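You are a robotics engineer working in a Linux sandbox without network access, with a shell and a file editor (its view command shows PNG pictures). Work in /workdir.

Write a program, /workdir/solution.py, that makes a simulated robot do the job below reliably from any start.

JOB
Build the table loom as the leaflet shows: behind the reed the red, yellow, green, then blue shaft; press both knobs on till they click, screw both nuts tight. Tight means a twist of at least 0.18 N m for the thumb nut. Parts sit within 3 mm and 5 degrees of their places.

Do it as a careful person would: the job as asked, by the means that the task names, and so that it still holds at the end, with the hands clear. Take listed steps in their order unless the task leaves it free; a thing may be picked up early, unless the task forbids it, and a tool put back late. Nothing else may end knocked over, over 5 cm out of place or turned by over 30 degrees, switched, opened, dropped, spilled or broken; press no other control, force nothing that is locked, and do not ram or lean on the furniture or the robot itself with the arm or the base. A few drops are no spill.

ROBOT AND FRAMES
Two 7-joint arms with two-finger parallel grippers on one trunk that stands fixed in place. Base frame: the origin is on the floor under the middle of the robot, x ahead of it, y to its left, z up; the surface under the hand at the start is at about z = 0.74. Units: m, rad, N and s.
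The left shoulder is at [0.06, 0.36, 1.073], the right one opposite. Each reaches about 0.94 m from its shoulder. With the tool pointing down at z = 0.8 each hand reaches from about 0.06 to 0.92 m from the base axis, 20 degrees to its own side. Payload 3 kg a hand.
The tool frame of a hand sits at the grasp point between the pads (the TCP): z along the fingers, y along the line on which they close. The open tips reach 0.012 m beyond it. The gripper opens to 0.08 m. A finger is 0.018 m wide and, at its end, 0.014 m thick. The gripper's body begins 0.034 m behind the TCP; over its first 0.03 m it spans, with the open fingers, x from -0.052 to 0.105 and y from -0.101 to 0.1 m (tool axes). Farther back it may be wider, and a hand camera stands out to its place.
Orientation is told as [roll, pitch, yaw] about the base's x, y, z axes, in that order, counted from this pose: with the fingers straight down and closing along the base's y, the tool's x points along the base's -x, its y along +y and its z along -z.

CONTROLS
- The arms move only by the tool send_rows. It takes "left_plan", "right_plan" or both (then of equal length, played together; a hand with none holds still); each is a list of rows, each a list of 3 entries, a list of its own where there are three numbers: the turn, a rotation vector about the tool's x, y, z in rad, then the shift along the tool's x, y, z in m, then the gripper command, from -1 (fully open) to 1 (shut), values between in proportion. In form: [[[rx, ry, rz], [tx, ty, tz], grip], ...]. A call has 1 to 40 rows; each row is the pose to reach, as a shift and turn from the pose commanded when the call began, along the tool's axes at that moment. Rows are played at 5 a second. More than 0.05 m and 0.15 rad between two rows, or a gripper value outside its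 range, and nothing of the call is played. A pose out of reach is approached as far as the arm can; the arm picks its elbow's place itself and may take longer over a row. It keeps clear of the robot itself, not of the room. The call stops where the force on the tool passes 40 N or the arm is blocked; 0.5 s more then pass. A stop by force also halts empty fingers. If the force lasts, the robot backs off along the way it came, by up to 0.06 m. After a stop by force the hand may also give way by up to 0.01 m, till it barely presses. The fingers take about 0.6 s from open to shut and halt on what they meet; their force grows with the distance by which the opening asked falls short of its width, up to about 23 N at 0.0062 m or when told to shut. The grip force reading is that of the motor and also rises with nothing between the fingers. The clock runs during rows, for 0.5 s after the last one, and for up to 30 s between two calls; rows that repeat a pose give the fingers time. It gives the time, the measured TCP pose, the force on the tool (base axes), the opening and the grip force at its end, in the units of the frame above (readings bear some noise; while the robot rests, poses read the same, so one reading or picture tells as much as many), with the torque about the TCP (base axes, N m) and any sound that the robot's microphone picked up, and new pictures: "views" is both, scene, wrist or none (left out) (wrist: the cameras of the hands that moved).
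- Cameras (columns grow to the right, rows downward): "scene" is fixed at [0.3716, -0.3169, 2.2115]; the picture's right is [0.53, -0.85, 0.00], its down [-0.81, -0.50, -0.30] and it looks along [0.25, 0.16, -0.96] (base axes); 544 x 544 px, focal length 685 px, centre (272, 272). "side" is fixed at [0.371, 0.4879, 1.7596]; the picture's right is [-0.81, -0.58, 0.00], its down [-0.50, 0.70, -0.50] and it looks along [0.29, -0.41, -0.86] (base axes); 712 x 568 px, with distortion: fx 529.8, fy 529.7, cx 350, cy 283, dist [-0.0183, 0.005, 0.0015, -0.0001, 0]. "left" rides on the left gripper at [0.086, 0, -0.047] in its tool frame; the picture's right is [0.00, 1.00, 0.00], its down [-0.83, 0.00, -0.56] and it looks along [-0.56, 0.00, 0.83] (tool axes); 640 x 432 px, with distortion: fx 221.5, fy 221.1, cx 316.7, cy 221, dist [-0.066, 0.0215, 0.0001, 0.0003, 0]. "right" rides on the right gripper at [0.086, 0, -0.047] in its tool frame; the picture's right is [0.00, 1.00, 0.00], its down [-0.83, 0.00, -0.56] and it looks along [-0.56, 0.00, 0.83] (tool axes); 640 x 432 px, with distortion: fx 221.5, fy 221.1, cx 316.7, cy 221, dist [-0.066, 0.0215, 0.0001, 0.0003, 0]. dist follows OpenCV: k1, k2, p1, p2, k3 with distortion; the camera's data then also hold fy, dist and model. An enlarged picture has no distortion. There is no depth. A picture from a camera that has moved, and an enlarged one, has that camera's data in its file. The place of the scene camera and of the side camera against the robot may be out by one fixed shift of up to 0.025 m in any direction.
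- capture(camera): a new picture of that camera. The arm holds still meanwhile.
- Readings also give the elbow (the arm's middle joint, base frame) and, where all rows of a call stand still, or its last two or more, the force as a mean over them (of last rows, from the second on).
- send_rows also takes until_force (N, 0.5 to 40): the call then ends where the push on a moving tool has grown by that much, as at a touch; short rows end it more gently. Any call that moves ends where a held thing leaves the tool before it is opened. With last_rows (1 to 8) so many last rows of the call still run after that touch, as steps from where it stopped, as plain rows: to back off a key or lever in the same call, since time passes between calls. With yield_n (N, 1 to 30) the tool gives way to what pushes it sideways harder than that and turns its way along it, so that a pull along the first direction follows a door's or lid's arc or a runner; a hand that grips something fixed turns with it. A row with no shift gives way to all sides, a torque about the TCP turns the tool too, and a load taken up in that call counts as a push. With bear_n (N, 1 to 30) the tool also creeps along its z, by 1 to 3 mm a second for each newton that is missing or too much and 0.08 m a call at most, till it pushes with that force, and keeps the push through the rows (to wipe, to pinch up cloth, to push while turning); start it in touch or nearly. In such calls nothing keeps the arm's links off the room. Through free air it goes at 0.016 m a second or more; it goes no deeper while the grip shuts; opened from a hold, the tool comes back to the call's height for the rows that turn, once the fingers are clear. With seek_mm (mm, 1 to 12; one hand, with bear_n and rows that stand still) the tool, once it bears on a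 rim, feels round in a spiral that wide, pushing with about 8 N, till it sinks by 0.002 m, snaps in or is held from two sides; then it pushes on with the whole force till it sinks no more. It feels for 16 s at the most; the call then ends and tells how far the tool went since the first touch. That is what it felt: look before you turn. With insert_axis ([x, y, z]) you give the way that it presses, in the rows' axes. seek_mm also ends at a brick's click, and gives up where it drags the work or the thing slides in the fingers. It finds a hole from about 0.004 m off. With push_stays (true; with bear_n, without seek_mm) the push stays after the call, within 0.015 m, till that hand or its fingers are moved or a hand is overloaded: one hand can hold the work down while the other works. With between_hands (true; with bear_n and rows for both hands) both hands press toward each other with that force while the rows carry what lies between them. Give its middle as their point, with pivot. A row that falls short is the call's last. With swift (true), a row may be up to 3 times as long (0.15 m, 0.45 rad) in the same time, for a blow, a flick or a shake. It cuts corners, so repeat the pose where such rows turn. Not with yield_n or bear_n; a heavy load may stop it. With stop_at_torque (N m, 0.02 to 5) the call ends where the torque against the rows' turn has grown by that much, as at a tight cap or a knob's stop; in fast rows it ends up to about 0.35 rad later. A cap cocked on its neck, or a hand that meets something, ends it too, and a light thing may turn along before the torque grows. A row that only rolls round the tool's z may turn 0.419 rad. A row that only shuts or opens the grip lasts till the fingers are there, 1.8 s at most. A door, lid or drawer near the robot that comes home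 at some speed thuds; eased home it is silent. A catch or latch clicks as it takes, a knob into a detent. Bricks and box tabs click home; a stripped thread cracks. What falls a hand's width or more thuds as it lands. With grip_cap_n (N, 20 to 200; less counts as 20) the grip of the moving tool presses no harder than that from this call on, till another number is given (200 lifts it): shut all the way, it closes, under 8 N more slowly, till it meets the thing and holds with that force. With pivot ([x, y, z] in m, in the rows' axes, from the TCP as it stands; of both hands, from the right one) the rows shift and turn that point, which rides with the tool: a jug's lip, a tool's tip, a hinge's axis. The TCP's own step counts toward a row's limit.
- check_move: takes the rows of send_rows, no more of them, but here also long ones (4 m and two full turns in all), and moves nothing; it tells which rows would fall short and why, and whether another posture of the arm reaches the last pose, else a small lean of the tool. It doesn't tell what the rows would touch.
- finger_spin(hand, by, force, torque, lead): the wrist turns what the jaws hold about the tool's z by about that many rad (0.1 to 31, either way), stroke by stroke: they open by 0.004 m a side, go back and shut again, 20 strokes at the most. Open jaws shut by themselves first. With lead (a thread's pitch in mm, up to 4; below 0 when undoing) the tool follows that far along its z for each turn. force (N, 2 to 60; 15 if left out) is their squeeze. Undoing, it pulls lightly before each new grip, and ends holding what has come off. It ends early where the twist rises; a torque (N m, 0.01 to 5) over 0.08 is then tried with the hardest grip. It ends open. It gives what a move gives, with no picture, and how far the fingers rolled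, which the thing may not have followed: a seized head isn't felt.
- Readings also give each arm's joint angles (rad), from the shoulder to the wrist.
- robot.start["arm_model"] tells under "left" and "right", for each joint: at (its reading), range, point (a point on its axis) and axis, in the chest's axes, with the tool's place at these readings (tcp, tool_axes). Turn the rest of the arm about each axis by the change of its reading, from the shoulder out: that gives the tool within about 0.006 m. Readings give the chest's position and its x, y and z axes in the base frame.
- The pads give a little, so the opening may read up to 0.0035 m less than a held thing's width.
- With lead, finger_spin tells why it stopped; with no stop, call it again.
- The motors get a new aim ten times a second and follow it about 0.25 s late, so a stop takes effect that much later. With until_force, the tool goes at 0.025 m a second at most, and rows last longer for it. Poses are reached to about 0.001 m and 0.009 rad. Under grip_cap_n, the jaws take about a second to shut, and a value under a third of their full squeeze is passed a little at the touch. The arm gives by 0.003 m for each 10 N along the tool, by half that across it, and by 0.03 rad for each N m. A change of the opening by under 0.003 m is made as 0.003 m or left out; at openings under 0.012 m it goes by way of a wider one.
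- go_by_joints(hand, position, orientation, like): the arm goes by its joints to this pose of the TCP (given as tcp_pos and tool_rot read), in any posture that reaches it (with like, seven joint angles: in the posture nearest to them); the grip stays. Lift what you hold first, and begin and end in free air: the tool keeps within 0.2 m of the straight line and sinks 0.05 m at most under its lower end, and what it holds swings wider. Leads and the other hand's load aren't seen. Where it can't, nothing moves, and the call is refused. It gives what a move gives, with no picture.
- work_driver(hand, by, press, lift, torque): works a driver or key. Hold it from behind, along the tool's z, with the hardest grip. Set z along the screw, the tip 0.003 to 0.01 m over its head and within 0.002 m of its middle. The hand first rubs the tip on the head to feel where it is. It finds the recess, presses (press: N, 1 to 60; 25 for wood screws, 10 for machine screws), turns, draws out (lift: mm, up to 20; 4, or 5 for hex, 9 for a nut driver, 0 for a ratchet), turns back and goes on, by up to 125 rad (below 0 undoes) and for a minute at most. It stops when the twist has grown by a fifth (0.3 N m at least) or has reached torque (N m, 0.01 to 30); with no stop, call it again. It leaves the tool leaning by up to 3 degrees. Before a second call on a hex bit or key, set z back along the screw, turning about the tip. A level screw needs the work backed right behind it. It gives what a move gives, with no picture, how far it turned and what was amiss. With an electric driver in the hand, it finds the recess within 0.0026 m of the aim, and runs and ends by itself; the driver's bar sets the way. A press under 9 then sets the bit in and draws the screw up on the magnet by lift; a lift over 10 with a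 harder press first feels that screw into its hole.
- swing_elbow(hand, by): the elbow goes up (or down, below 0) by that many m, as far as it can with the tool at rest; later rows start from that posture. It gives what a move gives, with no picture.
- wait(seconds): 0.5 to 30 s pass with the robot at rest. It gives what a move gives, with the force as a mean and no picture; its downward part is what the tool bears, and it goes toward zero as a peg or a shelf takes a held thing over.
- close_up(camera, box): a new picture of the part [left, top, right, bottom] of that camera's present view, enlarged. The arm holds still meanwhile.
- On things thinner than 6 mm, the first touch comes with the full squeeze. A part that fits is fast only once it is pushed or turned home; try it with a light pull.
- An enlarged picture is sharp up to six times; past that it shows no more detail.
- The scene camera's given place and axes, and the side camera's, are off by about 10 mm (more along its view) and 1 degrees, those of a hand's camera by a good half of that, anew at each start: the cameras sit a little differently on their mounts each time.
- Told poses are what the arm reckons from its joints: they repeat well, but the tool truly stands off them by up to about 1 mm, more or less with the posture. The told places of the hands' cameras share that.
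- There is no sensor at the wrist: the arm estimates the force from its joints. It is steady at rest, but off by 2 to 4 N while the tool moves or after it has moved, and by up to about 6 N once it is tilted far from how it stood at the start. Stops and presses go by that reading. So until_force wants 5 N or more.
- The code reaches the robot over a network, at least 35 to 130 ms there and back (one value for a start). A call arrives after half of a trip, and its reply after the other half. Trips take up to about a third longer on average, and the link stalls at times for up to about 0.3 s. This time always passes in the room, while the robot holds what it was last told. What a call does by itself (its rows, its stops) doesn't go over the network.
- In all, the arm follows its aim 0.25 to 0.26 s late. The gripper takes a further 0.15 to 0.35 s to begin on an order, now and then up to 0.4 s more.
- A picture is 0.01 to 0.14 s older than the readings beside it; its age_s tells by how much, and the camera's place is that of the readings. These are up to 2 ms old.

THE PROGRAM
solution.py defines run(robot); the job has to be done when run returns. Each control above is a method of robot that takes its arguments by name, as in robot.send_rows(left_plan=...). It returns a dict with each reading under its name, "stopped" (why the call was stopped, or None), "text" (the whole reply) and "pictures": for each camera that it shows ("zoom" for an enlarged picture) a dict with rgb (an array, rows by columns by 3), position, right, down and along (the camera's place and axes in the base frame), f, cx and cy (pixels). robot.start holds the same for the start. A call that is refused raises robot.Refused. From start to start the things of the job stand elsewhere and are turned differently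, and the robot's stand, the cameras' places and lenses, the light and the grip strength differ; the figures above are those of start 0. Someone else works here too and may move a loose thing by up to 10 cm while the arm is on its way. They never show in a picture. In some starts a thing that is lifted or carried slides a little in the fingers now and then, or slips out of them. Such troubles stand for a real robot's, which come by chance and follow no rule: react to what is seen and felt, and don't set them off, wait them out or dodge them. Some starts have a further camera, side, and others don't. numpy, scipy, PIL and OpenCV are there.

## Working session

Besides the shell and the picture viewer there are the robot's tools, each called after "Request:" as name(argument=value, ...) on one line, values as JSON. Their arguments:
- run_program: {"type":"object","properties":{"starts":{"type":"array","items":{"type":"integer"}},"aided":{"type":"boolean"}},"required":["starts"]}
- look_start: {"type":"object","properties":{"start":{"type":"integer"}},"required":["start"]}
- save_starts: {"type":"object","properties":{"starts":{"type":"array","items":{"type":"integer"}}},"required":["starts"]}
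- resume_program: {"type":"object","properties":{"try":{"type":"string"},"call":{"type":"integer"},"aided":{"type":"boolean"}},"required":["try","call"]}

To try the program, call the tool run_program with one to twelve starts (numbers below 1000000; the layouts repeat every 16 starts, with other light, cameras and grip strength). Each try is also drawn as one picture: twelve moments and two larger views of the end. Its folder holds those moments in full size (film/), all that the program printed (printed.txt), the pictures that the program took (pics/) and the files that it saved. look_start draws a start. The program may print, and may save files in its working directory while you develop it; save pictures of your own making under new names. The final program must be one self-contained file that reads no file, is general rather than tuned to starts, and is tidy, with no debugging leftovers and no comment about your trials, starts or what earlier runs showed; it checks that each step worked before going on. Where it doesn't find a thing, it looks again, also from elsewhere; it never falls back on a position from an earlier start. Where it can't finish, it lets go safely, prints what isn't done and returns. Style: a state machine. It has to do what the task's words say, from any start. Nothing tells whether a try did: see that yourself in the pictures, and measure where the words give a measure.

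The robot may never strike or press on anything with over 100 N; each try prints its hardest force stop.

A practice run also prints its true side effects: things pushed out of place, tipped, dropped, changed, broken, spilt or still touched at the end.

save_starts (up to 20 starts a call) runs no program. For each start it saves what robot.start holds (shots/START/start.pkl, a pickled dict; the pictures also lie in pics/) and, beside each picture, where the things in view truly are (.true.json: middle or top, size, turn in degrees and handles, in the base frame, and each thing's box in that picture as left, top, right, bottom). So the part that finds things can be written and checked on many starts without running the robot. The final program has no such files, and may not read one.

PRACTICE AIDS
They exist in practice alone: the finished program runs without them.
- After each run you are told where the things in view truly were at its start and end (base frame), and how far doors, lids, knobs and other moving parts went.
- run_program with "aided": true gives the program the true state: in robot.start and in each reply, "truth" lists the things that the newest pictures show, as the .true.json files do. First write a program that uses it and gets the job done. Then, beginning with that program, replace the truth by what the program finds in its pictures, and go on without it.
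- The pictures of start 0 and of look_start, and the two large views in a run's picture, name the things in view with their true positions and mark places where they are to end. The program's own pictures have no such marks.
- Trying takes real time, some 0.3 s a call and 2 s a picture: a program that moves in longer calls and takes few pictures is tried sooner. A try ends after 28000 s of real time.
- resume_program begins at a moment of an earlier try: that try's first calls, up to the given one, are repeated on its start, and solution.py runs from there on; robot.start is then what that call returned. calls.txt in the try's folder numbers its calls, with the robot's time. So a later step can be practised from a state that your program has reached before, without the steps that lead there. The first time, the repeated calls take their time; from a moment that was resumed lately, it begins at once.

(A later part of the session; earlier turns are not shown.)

```bash
cd /workdir && cat src/35_find.py src/40_arm.py
```

```text
# ---------------------------------------------------------------- finding the parts

TABLE_Z = 0.74
FARTHEST = 1.0
GRAIN = 0.002
# Colours as warmth, greenness and lightness against the table top, with their scatter.
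PAINTS = {
    "table": ((0.0, 0.0, -0.05), (0.10, 0.05, 0.30)),
    "pine": ((0.68, 0.07, 0.43), (0.30, 0.10, 0.27)),
    "cherry": ((1.08, -0.01, 0.10), (0.25, 0.10, 0.27)),
    "walnut": ((0.88, -0.03, -0.16), (0.25, 0.10, 0.27)),
    "cream": ((0.37, 0.02, 0.60), (0.15, 0.08, 0.22)),
    "black": ((0.26, -0.02, -0.30), (0.07, 0.05, 0.40)),
    "brass": ((1.05, 0.20, 0.15), (0.40, 0.11, 0.50)),
    "red": ((1.20, -0.40, -0.15), (0.35, 0.15, 0.35)),
    "yellow": ((1.25, 0.36, 0.30), (0.35, 0.12, 0.35)),
    "green": ((0.30, 0.40, -0.13), (0.25, 0.15, 0.35)),
    "blue": ((-0.55, -0.16, -0.10), (0.20, 0.10, 0.35)),
}


class Kind:
    """A sort of part: its solid, its colour, and the face (in mm) that it shows from above."""

    def __init__(self, shape, paint, face, rest=0, count=1, flips=False):
        self.shape, self.paint, self.count, self.flips = SHAPES[shape], paint, count, flips
        self.form = shape
        self.rest = TABLE_Z + rest * MM
        length, width, self.height = np.array(face) * MM
        self.round = length == width
        if self.round:
            angle = np.linspace(0, 2 * np.pi, 20, endpoint=False)
            self.normals = np.c_[np.cos(angle), np.sin(angle)]
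            self.rim, self.weights = self.normals * length / 2, np.full(20, 1.5 / 20)
            self.inside, self.beyond = self.rim * 0.68, self.rim + self.normals * 0.009
        else:
            sides = [(x * length, s * width / 2) for s in (-1, 1) for x in np.linspace(-0.47, 0.47, 14)]
            ends = [(s * length / 2, y * width) for s in (-1, 1) for y in (-0.25, 0, 0.25)]
            self.rim, self.normals = np.array(sides + ends), np.array([(0, 1)] * 28 + [(1, 0)] * 6)
            self.weights = np.array([1 / 28] * 28 + [0.5 / 6] * 6)
            aside = max(0.2 * width, width / 2 - 0.045)
            self.inside = np.array([(x * length, s * aside) for x in np.linspace(-0.46, 0.46, 12) for s in (-1, 1)])
            self.beyond = np.array([(s * (length / 2 + 0.008), 0) for s in (-1, 1)])
        self.margin = np.abs(self.rim).max() * 1.5 + 0.012


SHAFT_ORDER = ("red", "yellow", "green", "blue")
KINDS = {
    "base": Kind("base", "walnut", (270, 324, 26), flips=True),
    "side": Kind("side", "pine", (300, 16, 100), count=2),
    "post": Kind("post", "pine", (106, 22, 166), count=2, flips=True),
    "reed": Kind("reed", "pine", (170, 8, 135), rest=5),
    **{paint + " shaft": Kind("shaft", paint, (166, 6, 105), rest=5) for paint in SHAFT_ORDER},
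    "cloth roller": Kind("roller", "blue", (140, 31, 0), rest=21, flips=True),
    "warp roller": Kind("roller", "cream", (140, 31, 0), rest=21, flips=True),
    "beam": Kind("beam", "cherry", (268, 16, 26), count=2),
    "castle top": Kind("top", "cherry", (212, 44, 16)),
    "reed cap": Kind("cap", "cherry", (190, 22, 24)),
    "knob": Kind("knob", "black", (33, 33, 23), count=2),
    "nut": Kind("nut", "brass", (25.4, 25.4, 16), count=2),
}


def colours(rgb):
    log = np.log(rgb + 6)
    return np.stack([log[..., 0] - log[..., 2], log[..., 1] - (log[..., 0] + log[..., 2]) / 2, log.mean(-1)], -1)


def likeness(view, paint, rgb):
    middle, scatter = np.array(PAINTS[paint])
    return np.exp(-0.5 * np.sum(((colours(rgb) - view.white - middle) / scatter) ** 2, -1))


def plan_view(view, image, bounds, z, grain=GRAIN):
    """The picture laid on a level plane; rows run along x and columns along y. Also tells what is covered."""
    xs, ys = (np.arange(low, high, grain) for low, high in np.transpose(bounds))
    pixels = view.project(np.stack(np.meshgrid(xs, ys, [z], indexing="ij"), -1)[:, :, 0])
    return view.sample(image, np.clip(pixels, -9, 9999)), view.shows(pixels)


def bare(views, bounds, z, grain=GRAIN):
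    """Where some picture looks through the level z onto the bare table."""
    maps = []
    for view in views:
        table = cv2.erode((likeness(view, "table", view.tone ** 2 - 8) > 0.3).astype(np.uint8), np.ones((5, 5)))
        table, covered = plan_view(view, table, bounds, z, grain)
        maps.append((table > 0) & covered)
    return np.any(maps, 0)


def propose(view, kind, wide, room, most=4):
    """Upright poses at which the picture shows something like the kind's top face, within the room of a map."""
    tone, covered = plan_view(view, view.tone, wide, kind.rest + kind.height)
    paint = np.minimum(1.6 * likeness(view, kind.paint, tone ** 2 - 8), 1) * covered * room - 0.5 * ~room
    tone = cv2.GaussianBlur(tone, (0, 0), 0.6)
    slopes = np.stack(np.gradient(tone, axis=(0, 1)), -1) * covered[..., None, None]
    seeds = cv2.dilate((paint > 0.3).astype(np.uint8), np.ones((7, 7) if kind.round else (1, 1)))
    rim = int(kind.margin / GRAIN)
    seeds = np.argwhere(seeds[rim:-rim, rim:-rim]) + rim
    if not len(seeds):
        return []
    yaws = np.zeros(1) if kind.round else np.arange(0, np.pi, min(0.06, 0.003 / np.abs(kind.rim).max()))
    turns = np.array([[np.cos(yaws), np.sin(yaws)], [-np.sin(yaws), np.cos(yaws)]]).transpose(2, 0, 1)
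    columns = paint.shape[1]

    def offsets(points):
        return np.rint(points @ turns / GRAIN).astype(int) @ [columns, 1]

    spots, paint = seeds @ [columns, 1], paint.ravel().astype(np.float32)
    rough = sum(paint[spots[:, None] + column] for column in offsets(kind.inside[::3]).T).ravel()
    keep = np.argpartition(-rough, min(len(rough) - 1, 30000))[:30000]
    spot, yaw = spots[keep // len(yaws), None], keep % len(yaws)
    step = slopes.reshape(-1, 3, 2)[spot + offsets(kind.rim)[yaw]]
    step = np.linalg.norm(np.einsum("npcd,npd->npc", step, (kind.normals @ turns)[yaw]), axis=2)
    score = paint[spot + offsets(kind.inside)[yaw]].mean(1) - 0.5 * paint[spot + offsets(kind.beyond)[yaw]].clip(0).mean(1)
    score = score + step / (step + 0.5) @ kind.weights
    places = wide[0] + seeds[keep // len(yaws)] * GRAIN
    found = []
    while len(found) < most and score.max() > 0.6:
        best = score.argmax()
        found.append((score[best], upright(*places[best], kind.rest, yaws[yaw[best]])))
        score[np.linalg.norm(places - places[best], axis=1) < 0.012] = 0
    return found


def tinted(view, paint):
    """The view with no other steps in tone than those at the border of a paint."""
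    mask = copy.copy(view)
    mask.tone = np.dstack([2 * np.minimum(5 * likeness(view, paint, view.tone ** 2 - 8), 1)] * 3).astype(np.float32)
    return mask


def spots(view, kind, pose, flat, others):
    """The colours that a view shows at points on the level of a part's top face; covered ones are left out."""
    points = apply(pose, np.c_[flat, np.full(len(flat), kind.height)])
    pixels = view.project(points)
    seen = view.shows(pixels) & ~view.hidden(points, others)
    return view.sample(view.rgb, pixels[None])[0, seen]


def painted(view, kind, pose, others=()):
    """How much of a part's top face is in view at pose, and how well that has its colour and ends where it should."""
    inside = spots(view, kind, pose, kind.inside, others)
    if not len(inside):
        return 0.0, 0.0
    match = np.minimum(5 * likeness(view, kind.paint, inside), 1).mean()
    if kind.round:
        beyond = spots(view, kind, pose, kind.beyond, list(others) + [(kind.shape, pose)])
        contrast = np.linalg.norm(colours(beyond) - np.median(colours(inside), 0), axis=1)
        match *= (np.minimum(contrast / 0.25, 1) ** 2).mean() if len(beyond) else 0.5
    if kind.form == "roller":
        long_end = spots(view, kind, pose, [(0.132, y) for y in np.linspace(-0.008, 0.008, 17)], others)
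        match *= np.clip(np.ptp(colours(long_end)[:, 2]) / 0.5, 0.6, 1) if len(long_end) else 0.8
    return len(inside) / len(kind.inside), match


def locate(views, kind, pose, others=(), play=0.005):
    """Fits a part, by its coloured piece first if it has one. Returns its pose and a merit from 0 to 1."""
    shares = []
    if kind.form in MARKS:
        mark = MARKS[kind.form]
        pose, agreed = settle([tinted(view, kind.paint) for view in views], mark, pose, standing(mark, play), others)
        play, shares = min(play, 0.002), [agreed]
    pose, agreed = settle(views, kind.shape, pose, standing(kind.shape, play), others)
    return pose, np.mean(shares + [agreed]) * max(painted(view, kind, pose, others) for view in views)[1]


def weigh(views, kind, pose, others):
    """Fits a proposal in the two views that show it best. Returns its merit, from 0 to 1, and its pose."""
    def worth(view):
        sight_line = pose[:3, 3] - view.pose[:3, 3]
        return painted(view, kind, pose, others)[0] ** 2 * view.focal * -sight_line[2] / (sight_line @ sight_line)

    worths = np.array([worth(view) for view in views])
    chosen = [views[k] for k in np.argsort(-worths)[:2] if worths[k] > 0.4 * worths.max()]
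    best = 0.0, pose
    for flip in (0, np.pi)[:1 + kind.flips]:
        fits = [locate([view], kind, pose @ turn(z=flip), others, 0.008) for view in chosen]
        merits = [merit * min(1, 0.4 + painted(view, kind, at, others)[0]) for view, (at, merit) in zip(chosen, fits)]
        if merits and np.mean(merits) > best[0]:
            best = np.mean(merits), fits[int(np.argmax(merits))][0]
    return best


def footprint(shape, pose, origin, grain=GRAIN):
    """The outline of a solid from above, in the cells of a plan view."""
    return cv2.convexHull(np.rint((apply(pose, shape.corners)[:, 1::-1] - origin[::-1]) / grain).astype(np.int32))


def candidates(views, kind, bounds, others=()):
    """All likely poses of a kind with their merits, best first."""
    wide = np.array(bounds) + [[-kind.margin], [kind.margin]]
    levels = {"post": (0.05, 0.5, 0.95), "side": (0.1, 0.6)}.get(kind.form, (0.95,))
    room = np.ones(plan_view(views[0], views[0].tone, wide, 0)[1].shape, np.uint8)
    for level in levels:
        room[bare(views, wide, kind.rest + level * kind.height)] = 0
    for shape, pose in others:
        if shape is not STANDS.get(kind.form):
            cv2.fillConvexPoly(room, footprint(shape, pose, wide[0]), 0)
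    proposals = sorted((p for view in views for p in propose(view, kind, wide, room > 0)), key=lambda p: -p[0])
    tried = []
    for score, pose in proposals:
        if len(tried) < 3 + 2 * kind.count and all(apart(pose, known)[0] > 0.008 for known in tried):
            tried.append(pose)
    return sorted((weigh(views, kind, pose, others) for pose in tried), key=lambda c: -c[0])


def rough_place(views, kind, bounds):
    """Where the views on the whole put a large part, however their cameras sit; None if they show none."""
    wide = np.array(bounds) + [[-kind.margin], [kind.margin]]
    room = np.ones(plan_view(views[0], views[0].tone, wide, 0)[1].shape, bool)
    found = sorted((p for view in views for p in propose(view, kind, wide, room, 1)), key=lambda p: -p[0])
    if not found:
        return None
    best = found[0][1]
    alike = np.array([(*pose[:2, 3], wrap(yaw_of(pose) - yaw_of(best), np.pi)) for _, pose in found])
    x, y, yaw = alike[np.all(np.abs(alike - alike[0]) < (0.03, 0.03, 0.06), 1)].mean(0)
    return upright(x, y, kind.rest, yaw_of(best) + yaw)


def table_white(view):
    """The colour of the table top, which is the bluest large thing under the camera."""
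    below = view.pose[:2, 3]
    rgb, covered = plan_view(view, view.rgb, [below + (0.03, -0.45), below + (0.45, 0.45)], TABLE_Z, 0.01)
    found = colours(rgb[covered])
    return np.median(found[found[:, 0] < np.percentile(found[:, 0], 40)], 0)


def table_bounds(views):
    """The near and far corner of the table top, as far as the hands can work on it."""
    area, grain = np.array([(0.2, -1.3), (FARTHEST, 1.3)]), 0.004
    top = cv2.morphologyEx(bare(views, area, TABLE_Z, grain).astype(np.uint8), cv2.MORPH_OPEN, np.ones((3, 3)))
    _, labels, sizes, _ = cv2.connectedComponentsWithStats(cv2.dilate(top, np.ones((9, 9))))
    top = (top > 0) & (labels == 1 + sizes[1:, cv2.CC_STAT_AREA].argmax())
    front = int(np.median(top.argmax(0)[top.any(0)]))
    strip = np.flatnonzero(top[front:front + 25].mean(0) > 0.4)
    return area[0] + grain * np.array([(front, strip[0]), (np.flatnonzero(top.any(1))[-1], strip[-1])])


# ---------------------------------------------------------------- the arms

FINGERS_DOWN = np.diag([-1.0, 1.0, -1.0, 1.0])
FULL_OPEN = 0.08
SHUT = 0.0
WRIST_BACK, WRIST_ASIDE, WRIST_REACH = 0.207, 0.088, 0.715
FINGER = [(18, 13.5, (-6, 12)), (19, 17, (-11, -6)), (20, 21, (-18, -11)), (22, 26, (-34, -18))]
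HAND_BODY = [
    block(40, 202, (-107, -34)), block((-52, 0), 36, (-85, -45)), block((72, 112), 30, (-86, -49)),
    block((0, 90), 20, (-110, -70)), block(96, 96, (-170, -107)), block(130, 130, (-270, -150))]


class Setback(Exception):
    """A step did not work out; the state machine may try it again."""


def finger_boxes(opening):
    gap = opening / 2 / MM
    return [block(wide, (s * gap, s * (gap + thick)), span) for s in (-1, 1) for wide, thick, span in FINGER]


def hand_boxes(opening):
    return np.array(finger_boxes(opening) + HAND_BODY)


def tool_at(point, yaw=0.0, tilt=0.0):
    """Fingers down, turned by yaw; a positive tilt leans them towards the camera's side."""
    return upright(*point, yaw) @ FINGERS_DOWN @ turn(y=tilt)


class Arm:
    """One arm with its gripper and camera."""

    def __init__(self, robot, name):
        self.robot, self.name = robot, name
        self.sign = 1 if name == "left" else -1
        start = robot.start
        self.shoulder = np.array(start["chest position"]) + start["arm_model"][name]["point"][1]
        self.read(start)
        self.aim = self.pose
        self.opening = FULL_OPEN
        picture = start["pictures"][name]
        self.frame = np.array(picture["rgb"].shape[1::-1], float)
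        self.optics = picture["f"], np.array([picture["cx"], picture["cy"]]), picture.get("dist", (0, 0))
        self.lens = inverse(self.pose) @ View(picture).told
        self.mount, self.white = np.eye(4), np.zeros(3)
        self.home = tool_at((0.38, 0.42 * self.sign, 1.1))
        self.load, self.held = None, None

    def read(self, reply):
        name = self.name
        self.pose = shift(*reply[name + "_tcp_pos"])
        self.pose[:3, :3] = Rotation.from_euler("xyz", reply[name + "_tool_rot"]).as_matrix()
        self.pose = self.pose @ FINGERS_DOWN
        self.force = np.array(reply[name + "_ft_force"])
        self.torque = np.array(reply[name + "_wrist_torque"])
        self.width = reply[name + "_gripper_width"]
        self.told = reply["text"]
        return reply

    @property
    def point(self):
        return self.pose[:3, 3]

    def slack(self, pose):
        """How far a tool pose lies inside the arm's reach."""
        span = pose[:3, 3] - WRIST_BACK * pose[:3, 2] - self.shoulder
        along = span @ pose[:3, 2]
        return WRIST_REACH - np.hypot(np.sqrt(span @ span - along ** 2) - WRIST_ASIDE, along)

    def drawn_in(self, pose):
        """The pose itself or, if that is out of reach, the first one in reach on the way to the shoulder."""
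        inward = unit((self.shoulder - pose[:3, 3]) * (1 - UP))
        for _ in range(8):
            pose = shift(*inward * max(0.0, -self.slack(pose))) @ pose
        return pose

    def winding(self, pose):
        """How far the last joint stands from the middle of its range, and the yaw unwound to suit."""
        span = pose[:3, 3] - WRIST_BACK * pose[:3, 2] - self.shoulder
        middle = np.arctan2(span[1], span[0]) - self.sign * 45 * DEG
        wound = wrap(np.arctan2(-pose[0, 1], pose[1, 1]) - middle)
        return wound, middle + wound

    def between(self, a, b, step=0.04, swing=0.13):
        """Poses on the straight way from a to b, which yaw the way round that the wrist allows."""
        yaws = [self.winding(pose)[1] for pose in (a, b)]
        if apart(a, b)[1] < 30 * DEG:
            yaws[1] = yaws[0] + wrap(yaws[1] - yaws[0])
        leans = [turn(z=-yaw) @ pose for yaw, pose in zip(yaws, (a, b))]
        angle = np.hypot(yaws[1] - yaws[0], apart(*leans)[1])
        count = max(1, int(np.ceil(max(apart(a, b)[0] / step, angle / swing))))
        poses = []
        for share in np.arange(1, count + 1) / count:
            pose = turn(z=yaws[0] + share * (yaws[1] - yaws[0])) @ blend(*leans, share)
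            pose[:3, 3] = a[:3, 3] + share * (b[:3, 3] - a[:3, 3])
            poses.append(pose)
        return poses

    def through(self, start, goals, **pace):
        return [pose for a, b in zip([start] + list(goals), goals) for pose in self.between(a, b, **pace)]

    def plan(self, poses):
        steps = [untwist(inverse(self.aim) @ pose) for pose in poses]
        grip = float(np.clip(1 - 2 * self.opening / FULL_OPEN, -1, 1))
        return {self.name + "_plan": [[s[3:].tolist(), s[:3].tolist(), grip] for s in steps]}

    def play(self, poses, **options):
        """Sends poses as rows, counted from the last aim. Returns why the arm stopped, or None."""
        while poses:
            count = 1
            while count < min(40, len(poses)) and apart(self.aim, poses[count])[1] < 2.7:
                count += 1
            reply = self.read(self.robot.send_rows(**self.plan(poses[:count]), **options))
            if reply["stopped"]:
                self.aim = self.pose
                return reply["stopped"]
            self.aim, poses = poses[count - 1], poses[count:]
        return None

    def go(self, *goals, step=0.04, **options):
        """Moves through free air, taking out the error that the last move left."""
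        self.aim = self.pose
        poses = self.through(self.pose, goals, step=step)
        return self.play(poses + poses[-1:], **options)

    def jaws(self, opening, **options):
        self.opening = opening
        self.play([self.aim] * 2, **options)

    def can_pass(self, goals):
        """Asks the robot whether the arm can follow a way from where it stands."""
        self.aim = self.pose
        rows = self.through(self.pose, goals, step=0.3, swing=0.8)
        try:
            return "every row is in reach" in self.robot.check_move(**self.plan(rows))["text"]
        except self.robot.Refused:
            return False

    def look(self, points, most=5.0):
        """An enlarged picture that holds the points as far as the camera sees them."""
        focal, centre, bend = self.optics
        seen = apply(inverse(self.pose @ self.lens @ self.mount), np.asarray(points))
        rays = np.clip(seen[:, :2] / np.maximum(seen[:, 2:], 0.01), -1.6, 1.6)
        square = np.sum(rays ** 2, 1, keepdims=True)
        pixels = rays * (1 + bend[0] * square + bend[1] * square ** 2) * focal + centre
        low, high = np.clip([pixels.min(0) - 8, pixels.max(0) + 8], 0, self.frame)
        half = self.frame / 2 * np.clip(np.max((high - low) / self.frame), 1 / most, 1)
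        middle = np.clip((low + high) / 2, half, self.frame - half)
        reply = self.robot.close_up(camera=self.name, box=np.r_[middle - half, middle + half].tolist())
        view = View(reply["pictures"]["zoom"], self.mount)
        view.white = self.white
        view.own = [(Shape(finger_boxes(self.width) + HAND_BODY[:1]), self.pose)]
        return view
```

```bash
cd /workdir && cat src/50_bench.py src/60_plan.py src/70_hands.py src/90_machine.py
```

```text
# ---------------------------------------------------------------- the loom and the bench

class Seat:
    """A place in the loom, in mm in the base's frame, for a kind of part.

    depth is the way from the first possible touch to the place; hosts name the seats that carry it.
    """

    def __init__(self, name, kind, at, depth, hosts=(), yaw=0, pitch=0, drop=0):
        self.name, self.kind, self.hosts = name, kind, hosts
        self.pose = upright(*np.array(at) * MM, yaw * DEG) @ turn(y=pitch * DEG)
        self.depth, self.drop = depth * MM, drop * MM
        self.part = None


def leaflet():
    """The steps of the leaflet in their order; the seats within one step may be filled in any order."""
    ends = (("left", -1), ("right", 1))
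    sides, posts = ("left side", "right side"), ("left post", "right post")
    rollers = (("cloth", -92), ("warp", 92))
    return [
        [Seat(end + " side", "side", (113 * s, 0, 10), 16, yaw=90) for end, s in ends],
        [Seat(use + " roller", use + " roller", (0, y, 79), 36, sides) for use, y in rollers],
        [Seat(use + " knob", "knob", (123, y, 79), 19, (use + " roller",), pitch=90) for use, y in rollers],
        [Seat(end + " beam", "beam", (0, y, 94), 16, sides) for end, y in (("front", -132), ("back", 132))],
        [Seat(end + " post", "post", (87 * s, 14, 10), 16, yaw=90 * s) for end, s in ends],
        *[[Seat(paint + " shaft", paint + " shaft", (0, 24 * k - 22, 62), 114, posts)] for k, paint in enumerate(SHAFT_ORDER)],
        [Seat("castle top", "castle top", (0, 14, 176), 28, posts)],
        [Seat(end + " nut", "nut", (91 * s, 14, 192), 12, (end + " post",)) for end, s in ends],
        [Seat("reed", "reed", (0, -58, 10), 16, drop=10.5)],
        [Seat("reed cap", "reed cap", (0, -58, 133), 12, ("reed",))],
    ]


class Part:
    """One part of the loom, loose or in its seat."""

    def __init__(self, name, pose):
        self.name, self.kind, self.pose = name, KINDS[name], pose
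        self.shape = self.kind.shape
        self.seat = None


class Bench:
    """What is known of the table and of the things on it."""

    def __init__(self, bounds):
        self.bounds = bounds
        (front, right), (_, left) = bounds / MM
        self.table = Shape([block((front, 2000), (right, left), (TABLE_Z / MM - 100, TABLE_Z / MM))]), np.eye(4)
        self.parts, self.stands = [], []
        self.free = np.zeros([len(np.arange(low, high, GRAIN)) for low, high in bounds.T], bool)

    @property
    def base(self):
        return self.named("base")[0]

    def named(self, name):
        return [part for part in self.parts if part.name == name]

    def loose(self, name):
        return [part for part in self.named(name) if not part.seat]

    def solids(self, *but):
        return [(part.shape, part.pose) for part in self.parts if part not in but] + self.stands

    def room(self, *but):
        return Room(self.solids(*but) + [self.table])

    def add(self, name, pose):
        part = Part(name, pose)
        self.parts.append(part)
        stand = STANDS.get(part.kind.form)
        if stand and all(apart(pose, known)[0] > 0.02 for _, known in self.stands):
            self.stands.append((stand, pose))
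        return part

    def move_base(self, pose):
        """The base is found at pose, and with it all that is fitted."""
        change = pose @ inverse(self.base.pose)
        for part in self.parts:
            if part.seat or part is self.base:
                part.pose = change @ part.pose

    def cells(self, solids, margin=0.0):
        """The cells of the table's map that lie under solids, or under the hull of each group of them."""
        covered = np.zeros(self.free.shape, np.uint8)
        for group in solids:
            hull = cv2.convexHull(np.vstack([footprint(shape, pose, self.bounds[0]) for shape, pose in group]))
            cv2.fillConvexPoly(covered, hull, 1)
            cv2.polylines(covered, [hull], True, 1, 1 + 2 * int(margin / GRAIN))
        return covered > 0


# ---------------------------------------------------------------- choosing hand and grip

class Grasp:
    """How a form of part may be held: across its width, at a height and an offset along it (mm), with a tilt."""

    def __init__(self, width, heights, offsets=(0,), tilts=(0,), leans=(0,), spins=2, rolls=(0,)):
        self.width = width * MM
        self.leans = np.array(leans) * DEG
        self.spins = [turn(z=2 * np.pi * k / spins) @ turn(x=roll * DEG) for k in range(spins) for roll in rolls]
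        self.grips = []
        for (rank, height), offset, tilt in itertools.product(enumerate(heights), offsets, tilts):
            cost = 0.3 * rank + (offset / 30) ** 2 + (tilt / 25) ** 2
            for yaw in (0, np.pi)[:1 + (spins == 1)]:
                self.grips.append((cost, tool_at((offset * MM, 0, height * MM), yaw, tilt * DEG)))


def both_ways(*values):
    return (0,) + tuple(sign * value for value in values for sign in (1, -1))


GRASPS = {
    "side": Grasp(16, (88, 94), both_ways(15), both_ways(10, 20, 30, 38)),
    "post": Grasp(22, (157, 164), both_ways(14, 28, 40), both_ways(10, 20, 30, 40, 48), both_ways(8), spins=1),
    "beam": Grasp(16, (16, 19), both_ways(20, 40), both_ways(10, 20, 30)),
    "top": Grasp(44, (14.5, 17), both_ways(20, 40), both_ways(10, 20, 30)),
    "cap": Grasp(22, (27, 28.5), both_ways(20, 40), both_ways(10, 20, 30)),
    "shaft": Grasp(6, (101, 104), (-12,), both_ways(10), both_ways(4, 8, 12, 16)),
    "reed": Grasp(8, (139,), both_ways(15, 30), both_ways(10), both_ways(6, 12, 16, 20, 24)),
    "roller": Grasp(31, (1, 4, 7), both_ways(15), both_ways(10, 20), spins=1, rolls=both_ways(10, 12, 14, 16)),
    "knob": Grasp(33, (17, 19), (0,), (0, 15, 30, 40, 45, 50), spins=24),
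    "nut": Grasp(25, (14.5, 16.5), (0,), both_ways(15, 30), spins=12),
}
FINGER_ROOM = (0.009, 0.006, 0.0035)
BACK_OFF = 0.07
MOST_WINDING = 148 * DEG


def raised(pose, height):
    return shift(z=height) @ pose


def backed(tool, way):
    return tool @ shift(z=-way)


def strain(arm, room, tools, opening):
    """What it costs to have the hand at all of these poses; infinite where it cannot be there."""
    slack = min(arm.slack(tool) for tool in tools)
    wound = abs(arm.winding(tools[0])[0])
    slant = np.arccos(min(1, -tools[0][2, 2]))
    if slack < 0 or wound > MOST_WINDING or slant > 56 * DEG:
        return np.inf
    boxes, gap = hand_boxes(opening), 1.0
    for tool in tools:
        gap = min(gap, room.gap(boxes, tool, 0.01))
        if gap < 0:
            return np.inf
    return 2 * np.exp(-slack / 0.015) + 3 * np.exp(-gap / 0.002) + (wound / MOST_WINDING) ** 6 + slant ** 2


class Move:
    """One hand takes a part by a grip and brings it to a goal: a seat or a free spot."""

    def __init__(self, cost, arm, part, grip, taking, putting, seat=None):
        self.cost, self.arm, self.part, self.grip, self.seat = cost, arm, part, grip, seat
        self.spin, self.lean, self.opening = taking
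        self.goal = putting


def taking_tool(pose, grip, spin, lean):
    """The tool's pose on a standing part; with a lean the fingers pinch it at a slant."""
    return pose @ spin @ shift(*grip[:3, 3]) @ turn(x=lean) @ shift(*-grip[:3, 3]) @ grip


def best_taking(arm, bench, part, pose, grip):
    """The cheapest way to take a part that stands at pose: its cost, and spin, lean and opening."""
    grasp, best = GRASPS[part.kind.form], (np.inf, None)
    others = bench.solids(part) + [bench.table]
    for spin in grasp.spins:
        room = None
        for lean in grasp.leans:
            tool = taking_tool(pose, grip, spin, lean)
            tools = [tool, backed(tool, 0.02), backed(tool, 0.045), raised(tool, 0.02)]
            if min(arm.slack(t) for t in tools) < 0 or (lean / 0.15) ** 2 > best[0]:
                continue
            room = room or Room(others + [(part.shape, pose @ spin)])
            for spare in FINGER_ROOM:
                opening = grasp.width + 2 * spare + 0.024 * abs(np.sin(lean))
                cost = strain(arm, room, tools, opening) + (lean / 0.15) ** 2
                if cost < best[0]:
                    best = cost, (spin, lean, opening)
    return best


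def best_putting(arm, bench, part, goal, grip, seat=None):
    """The cheapest way to put a held part at goal: its cost, and the goal as the part is to be turned."""
    grasp, best = GRASPS[part.kind.form], (np.inf, None)
    if seat and part.name == "nut" and grip[2, 2] > -0.999:
        return best
    if seat and part.name == "knob" and goal[1, 2] * arm.sign < 0:
        return best
    room, (drop, depth) = bench.room(part), (seat.drop, seat.depth) if seat else (0, 0.01)
    for spin in grasp.spins:
        tools = [goal @ spin @ shift(z=way) @ grip for way in (drop, (drop + depth) / 2, depth + 0.01)]
        cost = strain(arm, room, tools + [backed(tools[0], 0.03)], grasp.width + 2 * FINGER_ROOM[-1])
        if cost < best[0]:
            best = cost, goal @ spin
    return best


def ways_to_put(arms, bench, part, goal, seat=None):
    """All pairs of hand and grip with which a part can be put at goal."""
    options = []
    for arm, (cost, grip) in itertools.product(arms, GRASPS[part.kind.form].grips):
        extra, putting = best_putting(arm, bench, part, goal, grip, seat)
        if putting is not None:
            options.append((cost + extra, arm, grip, putting))
    return sorted(options, key=lambda option: option[0])


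def best_move(bench, part, pose, options, seat=None):
    """The cheapest of the options by which the part can also be taken from pose, or None."""
    best = None
    for cost, arm, grip, putting in options:
        if best and cost >= best.cost:
            break
        extra, taking = best_taking(arm, bench, part, pose, grip)
        if taking and (not best or cost + extra < best.cost):
            best = Move(cost + extra, arm, part, grip, taking, putting, seat)
    return best


def spots_to_park(bench, part, keep_clear=()):
    """Upright poses on the free table, with room around them, nearest to the part first."""
    grain, margin = 0.03, 0.022
    blocked = ~bench.free | bench.cells([[solid] for solid in bench.solids(part)], margin)
    blocked |= bench.cells(keep_clear, margin)
    blocked[:5], blocked[:, :10], blocked[:, -10:] = True, True, True
    front, right = bench.bounds[0] + (0.012 + part.shape.bounds[1, 1], 0.0)
    yaws = [0] if part.kind.round else np.arange(0, np.pi * (1 + part.kind.flips), np.pi / 4)
    poses = [upright(x, y, TABLE_Z, yaw) for x in np.arange(front, 0.9, grain)
             for y in np.arange(right, bench.bounds[1, 1], grain) for yaw in yaws]
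    for pose in sorted(poses, key=lambda pose: apart(pose, part.pose)[0]):
        corners = apply(pose, part.shape.corners)[:, :2]
        if np.all((corners > bench.bounds[0]) & (corners < bench.bounds[1])):
            if not (bench.cells([[(part.shape, pose)]]) & blocked).any():
                yield pose


def parking_move(arms, bench, part, onward=None, keep_clear=()):
    """A move to a free spot; with onward, to one from which one of these ways to a seat can follow."""
    best, found = None, 0
    for spot in spots_to_park(bench, part, keep_clear):
        second = best_move(bench, part, spot, onward) if onward else None
        if onward and not second:
            continue
        first = best_move(bench, part, part.pose, ways_to_put(arms, bench, part, spot))
        if first:
            first.cost += (second.cost if second else 0) + 4 * apart(spot, part.pose)[0]
            best, found = min(first, best or first, key=lambda move: move.cost), found + 1
            if found == 12:
                break
    return best


# ---------------------------------------------------------------- moving about and looking

CARRY_ROOM = 0.03
SURE = 0.45


def patch(y, half, xs=(0.49, 1.05)):
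    """The corners of a strip across the table."""
    return [(x, y + side * half, TABLE_Z) for x in xs for side in (-1, 1)]


class Hands:
    """Both arms at the bench: their ways through free air and what their cameras find."""

    def __init__(self, robot):
        self.robot = robot
        self.arms = [Arm(robot, name) for name in HANDS]
        self.bench = None

    def other(self, arm):
        return self.arms[arm is self.arms[0]]

    def route(self, arm, goal):
        """The lowest way up, across and down that keeps hand and load clear of the known things."""
        if not self.bench:
            return [goal]
        room, hand = self.bench.room(arm.load), hand_boxes(arm.width)

        def gap(tool):
            gaps = [room.gap(hand, tool)]
            if arm.load:
                gaps.append(room.gap(arm.load.shape.filled, tool @ arm.held))
            return min(gaps)

        start, best = arm.pose, (-np.inf, None)
        ends = gap(start), gap(goal)
        for level in min(start[2, 3], goal[2, 3]) + np.arange(0, 0.42, 0.03):
            tops = [arm.drawn_in(raised(end, max(0, level - end[2, 3]))) for end in (start, goal)]
            legs = ((start, tops[0], ends[0]), (*tops, CARRY_ROOM), (tops[1], goal, ends[1]))
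            lack = min(gap(tool) - min(needed, CARRY_ROOM) for a, b, needed in legs
                       for tool in arm.between(a, b, step=0.02))
            if lack > best[0] + 0.001:
                best = lack, tops + [goal]
            if lack > -0.002:
                break
        return best[1]

    def travel(self, arm, goal):
        """Takes a hand to a pose in free air, after sending the other one out of the way."""
        idle = self.other(arm)
        if apart(idle.pose, idle.home)[0] > 0.02:
            self.cross(idle, idle.home)
        self.cross(arm, goal)

    def cross(self, arm, goal):
        if apart(arm.pose, goal)[0] < 0.03 and apart(arm.pose, goal)[1] < 0.1:
            stopped = arm.go(goal, step=0.015)
        else:
            stopped = arm.go(*self.route(arm, goal), step=0.035 if arm.load else 0.045)
        distance, angle = apart(arm.pose, goal)
        if stopped or distance > 0.01 or angle > 0.08:
            raise Setback(f"the {arm.name} hand did not get to its place: {stopped or 'out of reach'}")

    def look_from_above(self, y, half=0.2):
        """A view straight down on a strip of the table, by the nearer hand."""
        arm = self.arms[y < 0]
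        self.travel(arm, arm.drawn_in(tool_at((0.72, y, 1.16), np.pi, 28 * DEG)))
        return arm.look(patch(y, half))

    def look_from_front(self, y, half=0.22):
        arm = self.arms[y < 0]
        self.travel(arm, arm.drawn_in(tool_at((0.6, y, 1.13))))
        return arm.look(patch(y, half))

    def find_table(self, aside):
        """Looks over the table with both cameras. Returns its bounds and about where the base lies."""
        views = []
        for arm in self.arms:
            y = 0.25 * arm.sign + aside
            self.cross(arm, tool_at((0.6, y, 1.13)))
            wide = arm.look(patch(y, 0.7))
            arm.white = wide.white = table_white(wide)
            views += [wide, arm.look(patch(y, 0.22))]
        bounds = table_bounds(views)
        return bounds, rough_place(views, KINDS["base"], bounds)

    def calibrate(self, arm, base):
        """Learns how a camera sits on its hand by looking at the base from four sides. Returns the base's pose."""
        shape, s, views = SHAPES["base"], arm.sign, []
        corners = apply(base @ shift(z=0.02), shape.corners * 1.08)
        for x, y, z, yaw, tilt in ((-0.14, -0.03, 1.0, 60, 0), (-0.1, 0, 1.0, 0, 0), (-0.1, 0.04, 1.0, -90, 0),
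                                   (-0.09, 0.02, 1.02, -175, 22)):
            self.travel(arm, arm.drawn_in(tool_at((base[0, 3] + x, base[1, 3] + y * s, z), yaw * s * DEG, tilt * DEG)))
            views.append(arm.look(corners))
        for guess in (base, rough_place(views, KINDS["base"], base[:2, 3] + [[-0.12], [0.12]])):
            if guess is not None:
                fits = [calibrate(views, shape, guess @ turn(z=flip)) for flip in (0, np.pi)]
                mount, pose, merit = max(fits, key=lambda fit: fit[2])
                if merit > 0.72:
                    arm.mount = mount
                    return pose
        raise Setback(f"the {arm.name} camera does not make out the base")

    def sweep(self, aside=0.0):
        """Views of the whole table from above and from the front."""
        right, left = self.bench.bounds[:, 1] + (0.26, -0.16)
        ys = np.linspace(left, right, 5) + aside
        views = []
        for strip in (ys[ys >= 0], ys[ys < 0][::-1]):
            views += [self.look_from_above(y) for y in strip[::-1]]
            views += [self.look_from_front(y) for y in strip[::2]]
        return views

    def spot(self, views, name, bounds=None):
        """Enters in the bench those parts of a kind that it lacks and that the views show."""
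        bench, kind = self.bench, KINDS[name]
        if len(bench.named(name)) < kind.count:
            for merit, pose in candidates(views, kind, bench.bounds if bounds is None else bounds, bench.solids()):
                fixed = [solid for solid in bench.solids() if solid[0] is not STANDS.get(kind.form)]
                clear = Room(fixed).gap(kind.shape.filled, pose) > -0.006
                if merit > SURE and clear and len(bench.named(name)) < kind.count:
                    bench.add(name, pose)
        return len(bench.named(name)) == kind.count

    def study(self, arm, shape, pose):
        """Views of a solid: the whole of it and, where it is long, each end enlarged."""
        views = [arm.look(apply(pose, shape.corners + 0.012 * np.sign(shape.corners - shape.bounds.mean(0))))]
        if shape.bounds[1, 0] > 0.05:
            for end in shape.bounds[:, 0]:
                near = np.c_[np.clip(shape.corners[:, 0], end - 0.06, end + 0.06), shape.corners[:, 1:]]
                views.append(arm.look(apply(pose, near)))
        return views


# ---------------------------------------------------------------- the state machine

class Builder(Hands):
    """Each state is a method that does one step, checks it and returns the name of the next state."""

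    def __init__(self, robot):
        super().__init__(robot)
        self.steps = leaflet()
        self.move = None
        self.surveys = 0

    def survey(self):
        aside, self.surveys = (0, 0.12, -0.12)[self.surveys % 3], self.surveys + 1
        bounds, base = self.find_table(aside)
        if base is None:
            raise Setback("the base is not in sight")
        for arm in self.arms[::-1]:
            base = self.calibrate(arm, base)
        self.bench = bench = Bench(bounds)
        bench.add("base", base)
        views = self.sweep()
        bench.bounds[0, 0] = table_bounds(views)[0, 0]
        for name in KINDS:
            self.spot(views, name)
        bench.free = bare(views, bench.bounds, TABLE_Z) | bench.cells([[solid] for solid in bench.solids()], 0.025)
        return "clear"

    def run(self, state="survey"):
        while state != "done":
            state = getattr(self, state)()


def run(robot):
    Builder(robot).run()
```

```bash
cd /workdir && cat tools/build.py dev/wrap.py dev/x1.py dev/p1.py tools/dv.py tools/montage.py; cat runs/013_start1/calls.txt | head -40; ls runs/013_start1 runs/013_start1/pics
```

```text
"""build.py [final] | [dev] [resume=RUNDIR:N] [stop=STATE[:count]] [x=dev/file.py] [state=NAME] [pics]"""
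import sys,glob,base64,pickle,os
os.chdir('/workdir')
src=''.join(open(f).read() for f in sorted(glob.glob('src/*.py')))
args=dict((a.split('=',1)+[''])[:2] for a in sys.argv[1:])
if 'final' in args:
    open('solution.py','w').write(src.rstrip()+'\n');sys.exit()
conf=dict(stop=args.get('stop'),state=args.get('state'),pics='pics' in args,blob=None)
if 'resume' in args:
    d,n=args['resume'].split(':');d=glob.glob(f'runs/{d}*')[0]
    f=glob.glob(f'{d}/ck_{int(n):03d}_*.pkl')[0];conf['blob']=base64.b64encode(open(f,'rb').read()).decode()
    print('resume',os.path.basename(d),os.path.basename(f))
src+='\n\nCONF=%r\n'%conf+open('dev/wrap.py').read()
if 'x' in args: src+='\n'+open(args['x']).read()
open('solution.py','w').write(src)
import pickle,base64,io,sys,time,traceback,types
from PIL import Image
np.set_printoptions(precision=1,suppress=True,linewidth=200)
class Proxy:
    def __init__(s,robot): s.r=robot;s.calls=0;s.start=robot.start;s.Refused=robot.Refused;s.t=0;s.last=None
    def __getattr__(s,n):
        f=getattr(s.r,n)
        def g(**k):
            s.calls+=1;r=f(**k);s.t=r.get('t',s.t);s.last=r
            return r
        return g
class Pk(pickle.Pickler):
    def persistent_id(s,o):
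        if isinstance(o,Proxy): return 'robot'
        if isinstance(o,type) and o.__name__ in globals() and globals()[o.__name__] is o and o.__module__==Builder.__module__: return 'c:'+o.__name__
        if isinstance(o,Kind): return 'k:'+[n for n in KINDS if KINDS[n] is o][0]
        if isinstance(o,Shape):
            for d in ('SHAPES','STANDS'):
                for n,v in globals()[d].items():
                    if v is o: return 's:%s:%s'%(d,n)
class Un(pickle.Unpickler):
    def persistent_load(s,p):
        if p=='robot': return s.robot
        p=p.split(':')
        return globals()[p[1]] if p[0]=='c' else KINDS[p[1]] if p[0]=='k' else globals()[p[1]][p[2]]
def dumps(o):
    import zlib;b=io.BytesIO();Pk(b).dump(o);return zlib.compress(b.getvalue())
def loads(b,robot):
    import zlib;u=Un(io.BytesIO(zlib.decompress(b)));u.robot=robot;return u.load()
def six(p): return untwist(p)*1e3
def overlay(views,solids,name):
    tiles=[]
    for v in views:
        img=np.ascontiguousarray(v.rgb.astype(np.uint8))
        for k,(shape,pose) in enumerate(solids):
            S=Sight(v,shape,pose,0.002,solids[:k]+solids[k+1:]);L=inverse(v.pose)@pose
            if not S.count: continue
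            S.choose(L,0.0003)
            for p,o in zip(v.pixel(apply(L,S.points)),S.agreement(L)): cv2.circle(img,tuple(int(round(a*16)) for a in p),10,(0,255,0) if o else (255,0,0),-1,shift=4)
        tiles.append(cv2.resize(img,(640,432)) if img.shape[:2]!=(432,640) else img)
    Image.fromarray(np.hstack(tiles)).save('ov_%s.jpg'%name,quality=90)
class Stop(BaseException): pass
def run(robot):
    global P
    P=Proxy(robot);n=0;state='survey'
    if CONF['blob']:
        b,state,n,P.calls=loads(base64.b64decode(CONF['blob']),P);state=CONF['state'] or state
        fresh={s.name:s for step in leaflet() for s in step}
        for step in b.steps:
            for s in step:
                for k,v in fresh[s.name].__dict__.items():
                    if k!='part' and (k in('pose','depth','drop') or not hasattr(s,k)): setattr(s,k,v)
    else: b=Builder(P)
    seen={};count=[n];stop=(CONF['stop'] or '').split(':')
    def hook(name):
        f=getattr(Builder,name)
        def g(self):
            seen[name]=seen.get(name,0)+1;count[0]+=1
            open('ck_%03d_%s_call%d.pkl'%(count[0],name,P.calls),'wb').write(dumps((self,name,count[0]-1,P.calls)))
            if name==stop[0] and seen[name]>=int((stop+['1'])[1]): print('STOP at',count[0],name,'call',P.calls);raise Stop
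            m=self.move
            print('[%d] %s c%d t%.0f'%(count[0],name,P.calls,P.t),(m.seat.name if m.seat else 'park '+m.part.name)+' '+m.arm.name[0] if m and name=='sight' else '')
            return f(self)
        setattr(Builder,name,g)
    for name in set(getattr(Builder,'STATES',('survey','clear')))|{state}:
        if not hasattr(Builder,name): setattr(Builder,name,lambda s:'done')
        hook(name)
    try: b.run(state)
    except Stop: pass
def clear(self):
    for p in self.bench.parts: print(p.name,np.round(p.pose[:3,3],4).tolist(),round(yaw_of(p.pose)/DEG,1))
    print(self.bench.bounds.tolist())
    Image.fromarray((self.bench.free*255).astype('uint8')).save('free.png')
    return 'done'
Builder.clear=clear
import sys;sys.path.insert(0,'tools')
from dv import *
exec(source(60))
import time
class R: start=pickle.load(open('shots/0/start.pkl','rb'))
arms=[Arm(R,h) for h in HANDS]
def bench_of(s):
    tb,found=pickle.load(open(f'tmp/found{s}.pkl','rb'));b=Bench(tb)
    for n,m,p in found: b.add(n,p)
    return b
def desc(m):
    g=m.grip;t=np.arctan2(g[2,0],-g[2,2])/DEG
    return '%s%.1f(t%.0f o%.0f%s)'%(m.arm.name[0].upper(),m.cost,t,g[0,3]*1e3,' l%.0f'%(m.lean/DEG) if m.lean else '')
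if __name__=='__main__':
  xb,dy=float(sys.argv[1]),float(sys.argv[2])
  for s in [SETS[int(a)] for a in sys.argv[3:]]:
    t0=time.time();b=bench_of(s);yc=b.named('reed')[0].pose[1,3];B=b.base.pose
    T=upright(xb,yc+dy,0.74,np.sign(yaw_of(B))*np.pi/2)
    swept=b.cells([[(b.base.shape,B),(b.base.shape,T)]],0.008)
    block_=[p for p in b.parts if p is not b.base and (b.cells([[(p.shape,p.pose)]])&swept).any()]
    line=['yc%.2f'%yc,'rev' if yaw_of(B)>0 else '','inway:'+','.join(p.name for p in block_)]
    for k,p in enumerate(block_):
        p.pose=upright(0.54,yc+0.56+0.07*k,0.74,0) if p.kind.round else upright(0.87,yc+0.3,0.74,np.pi/2)
    b.base.pose=T
    for step in leaflet():
      while step:
        res=[]
        for seat in step:
            best=None;parts=b.loose(seat.kind);opts=grip_costs(arms,b,parts[0],T@seat.pose,seat)
            for p in parts:
                m=best_move(b,p,p.pose,opts,seat)
                if m and (not best or m.cost<best.cost): best=m
            res.append((best.cost if best else -1,seat,best,parts,opts))
        _,seat,best,parts,opts=max(res,key=lambda r:r[0]);step.remove(seat)
        p=best.part if best else parts[0]
        if not best or best.cost>2.5: line.append(seat.name.replace(' shaft','').replace(' roller','R').replace(' ','')[:9]+':'+(desc(best) if best else ('RELAY' if opts else 'NOPUT')))
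        p.pose=T@seat.pose;p.seat=seat
    print(s,'%.0fs'%(time.time()-t0),' '.join(line),flush=True)
import sys,glob,pickle,json
sys.path.insert(0,'/workdir/tools')
from cam import load
from montage import montage
from PIL import Image
import numpy as np
np.set_printoptions(precision=4,suppress=True,linewidth=170)
def source(upto=99):
    return ''.join(open(f).read() for f in sorted(glob.glob('/workdir/src/*.py')) if int(f.split('/')[-1][:2])<=upto)
def draw(sight,local,img=None,k=2):
    import cv2
    v=sight.view
    if img is None: img=cv2.resize(v.rgb.astype(np.uint8),None,fx=k,fy=k,interpolation=cv2.INTER_CUBIC)
    if not sight.count: return img
    px=v.pixel(sight.points@local[:3,:3].T+local[:3,3]);ok=sight.agreement(local)
    for p,o in zip(px,ok): cv2.circle(img,tuple(int(round(a*16)) for a in ((p+0.5)*k-0.5)),16,(0,255,0) if o else (255,0,0),-1,shift=4)
    return img
SETS=[16,33,50,67,84,101,118,135,152,169,186,203,220,237,254,271]
def survey(s): return pickle.load(open(glob.glob(f'/workdir/runs/01[12]_start{s}/survey.pkl')[0],'rb'))
def truth(s):
    """list of (kind, colour, x,y,z,yaw) in my frames"""
    out={}
    for f in glob.glob(f'/workdir/shots/{s}/pics/*.true.json')+glob.glob(f'/workdir/shots/{s%16}/pics/*.true.json'):
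        for t in json.load(open(f))['things']: out[(t['name'],round(t['centre'][0],2),round(t['centre'][1],2))]=t
    res=[]
    for t in out.values():
        n=t['name'];x,y,z=t['centre'];a=t['yaw'];z0=0.74
        k={'loom base':'base','loom side':'side','breast beam':'beam','castle post':'post','cloth roller':'cloth','warp roller':'warp','loom reed':'reed','reed cap':'cap','castle top':'top'}.get(n,n.split()[0])
        if k in('side','post'): a+=90
        if k in('cloth','warp'): a=-90;y+=0.0095;z0=0.761
        if k in('red','yellow','green','blue','reed'): z0=0.745
        if not any(r[0]==k and abs(r[1]-x)+abs(r[2]-y)<0.02 for r in res): res.append((k,x,y,z0,np.radians(a)))
    return res
import sys
from PIL import Image, ImageDraw
def montage(files,out,cols,scale=1.0,labels=None):
    ims=[Image.open(f).convert('RGB') if isinstance(f,str) else Image.fromarray(f) for f in files]
    w=int(max(i.width for i in ims)*scale);h=int(max(i.height for i in ims)*scale)
    rows=(len(ims)+cols-1)//cols
    M=Image.new('RGB',(w*cols,h*rows))
    d=ImageDraw.Draw(M)
    for k,i in enumerate(ims):
        M.paste(i.resize((int(i.width*scale),int(i.height*scale)),Image.LANCZOS),((k%cols)*w,(k//cols)*h))
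        lab=labels[k] if labels else (files[k][-28:] if isinstance(files[k],str) else str(k))
        d.text(((k%cols)*w+3,(k//cols)*h+3),str(lab),fill=(255,255,0),stroke_width=1,stroke_fill=(0,0,0))
    M.save(out)
if __name__=='__main__':
    montage(sys.argv[4:],sys.argv[1],int(sys.argv[2]),float(sys.argv[3]))
1 1.4 s send_rows
2 1.6 s close_up
3 1.7 s close_up
4 3.3 s send_rows
5 3.5 s close_up
6 3.6 s close_up
7 7.6 s send_rows
8 10.3 s send_rows
9 10.5 s close_up
10 13.1 s send_rows
11 13.2 s close_up
12 16.7 s send_rows
13 16.8 s close_up
14 20.1 s send_rows
15 20.2 s close_up
16 28.2 s send_rows
17 29.6 s send_rows
18 33.2 s send_rows
19 33.3 s close_up
20 35.9 s send_rows
21 36.0 s close_up
22 39.5 s send_rows
23 39.6 s close_up
24 42.8 s send_rows
25 43.0 s close_up
runs/013_start1:
calls.txt
ck_001_survey_call0.pkl
film
film.png
pics
printed.txt
solution.py

runs/013_start1/pics:
000_left.json
000_left.png
000_right.json
000_right.png
000_scene.json
000_scene.png
000_side.json
000_side.png
002_zoom.json
002_zoom.png
003_zoom.json
003_zoom.png
005_zoom.json
005_zoom.png
006_zoom.json
006_zoom.png
010_zoom.json
010_zoom.png
013_zoom.json
013_zoom.png
015_zoom.json
015_zoom.png
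018_zoom.json
018_zoom.png
023_zoom.json
023_zoom.png
026_zoom.json
026_zoom.png
029_zoom.json
029_zoom.png
031_zoom.json
031_zoom.png
```

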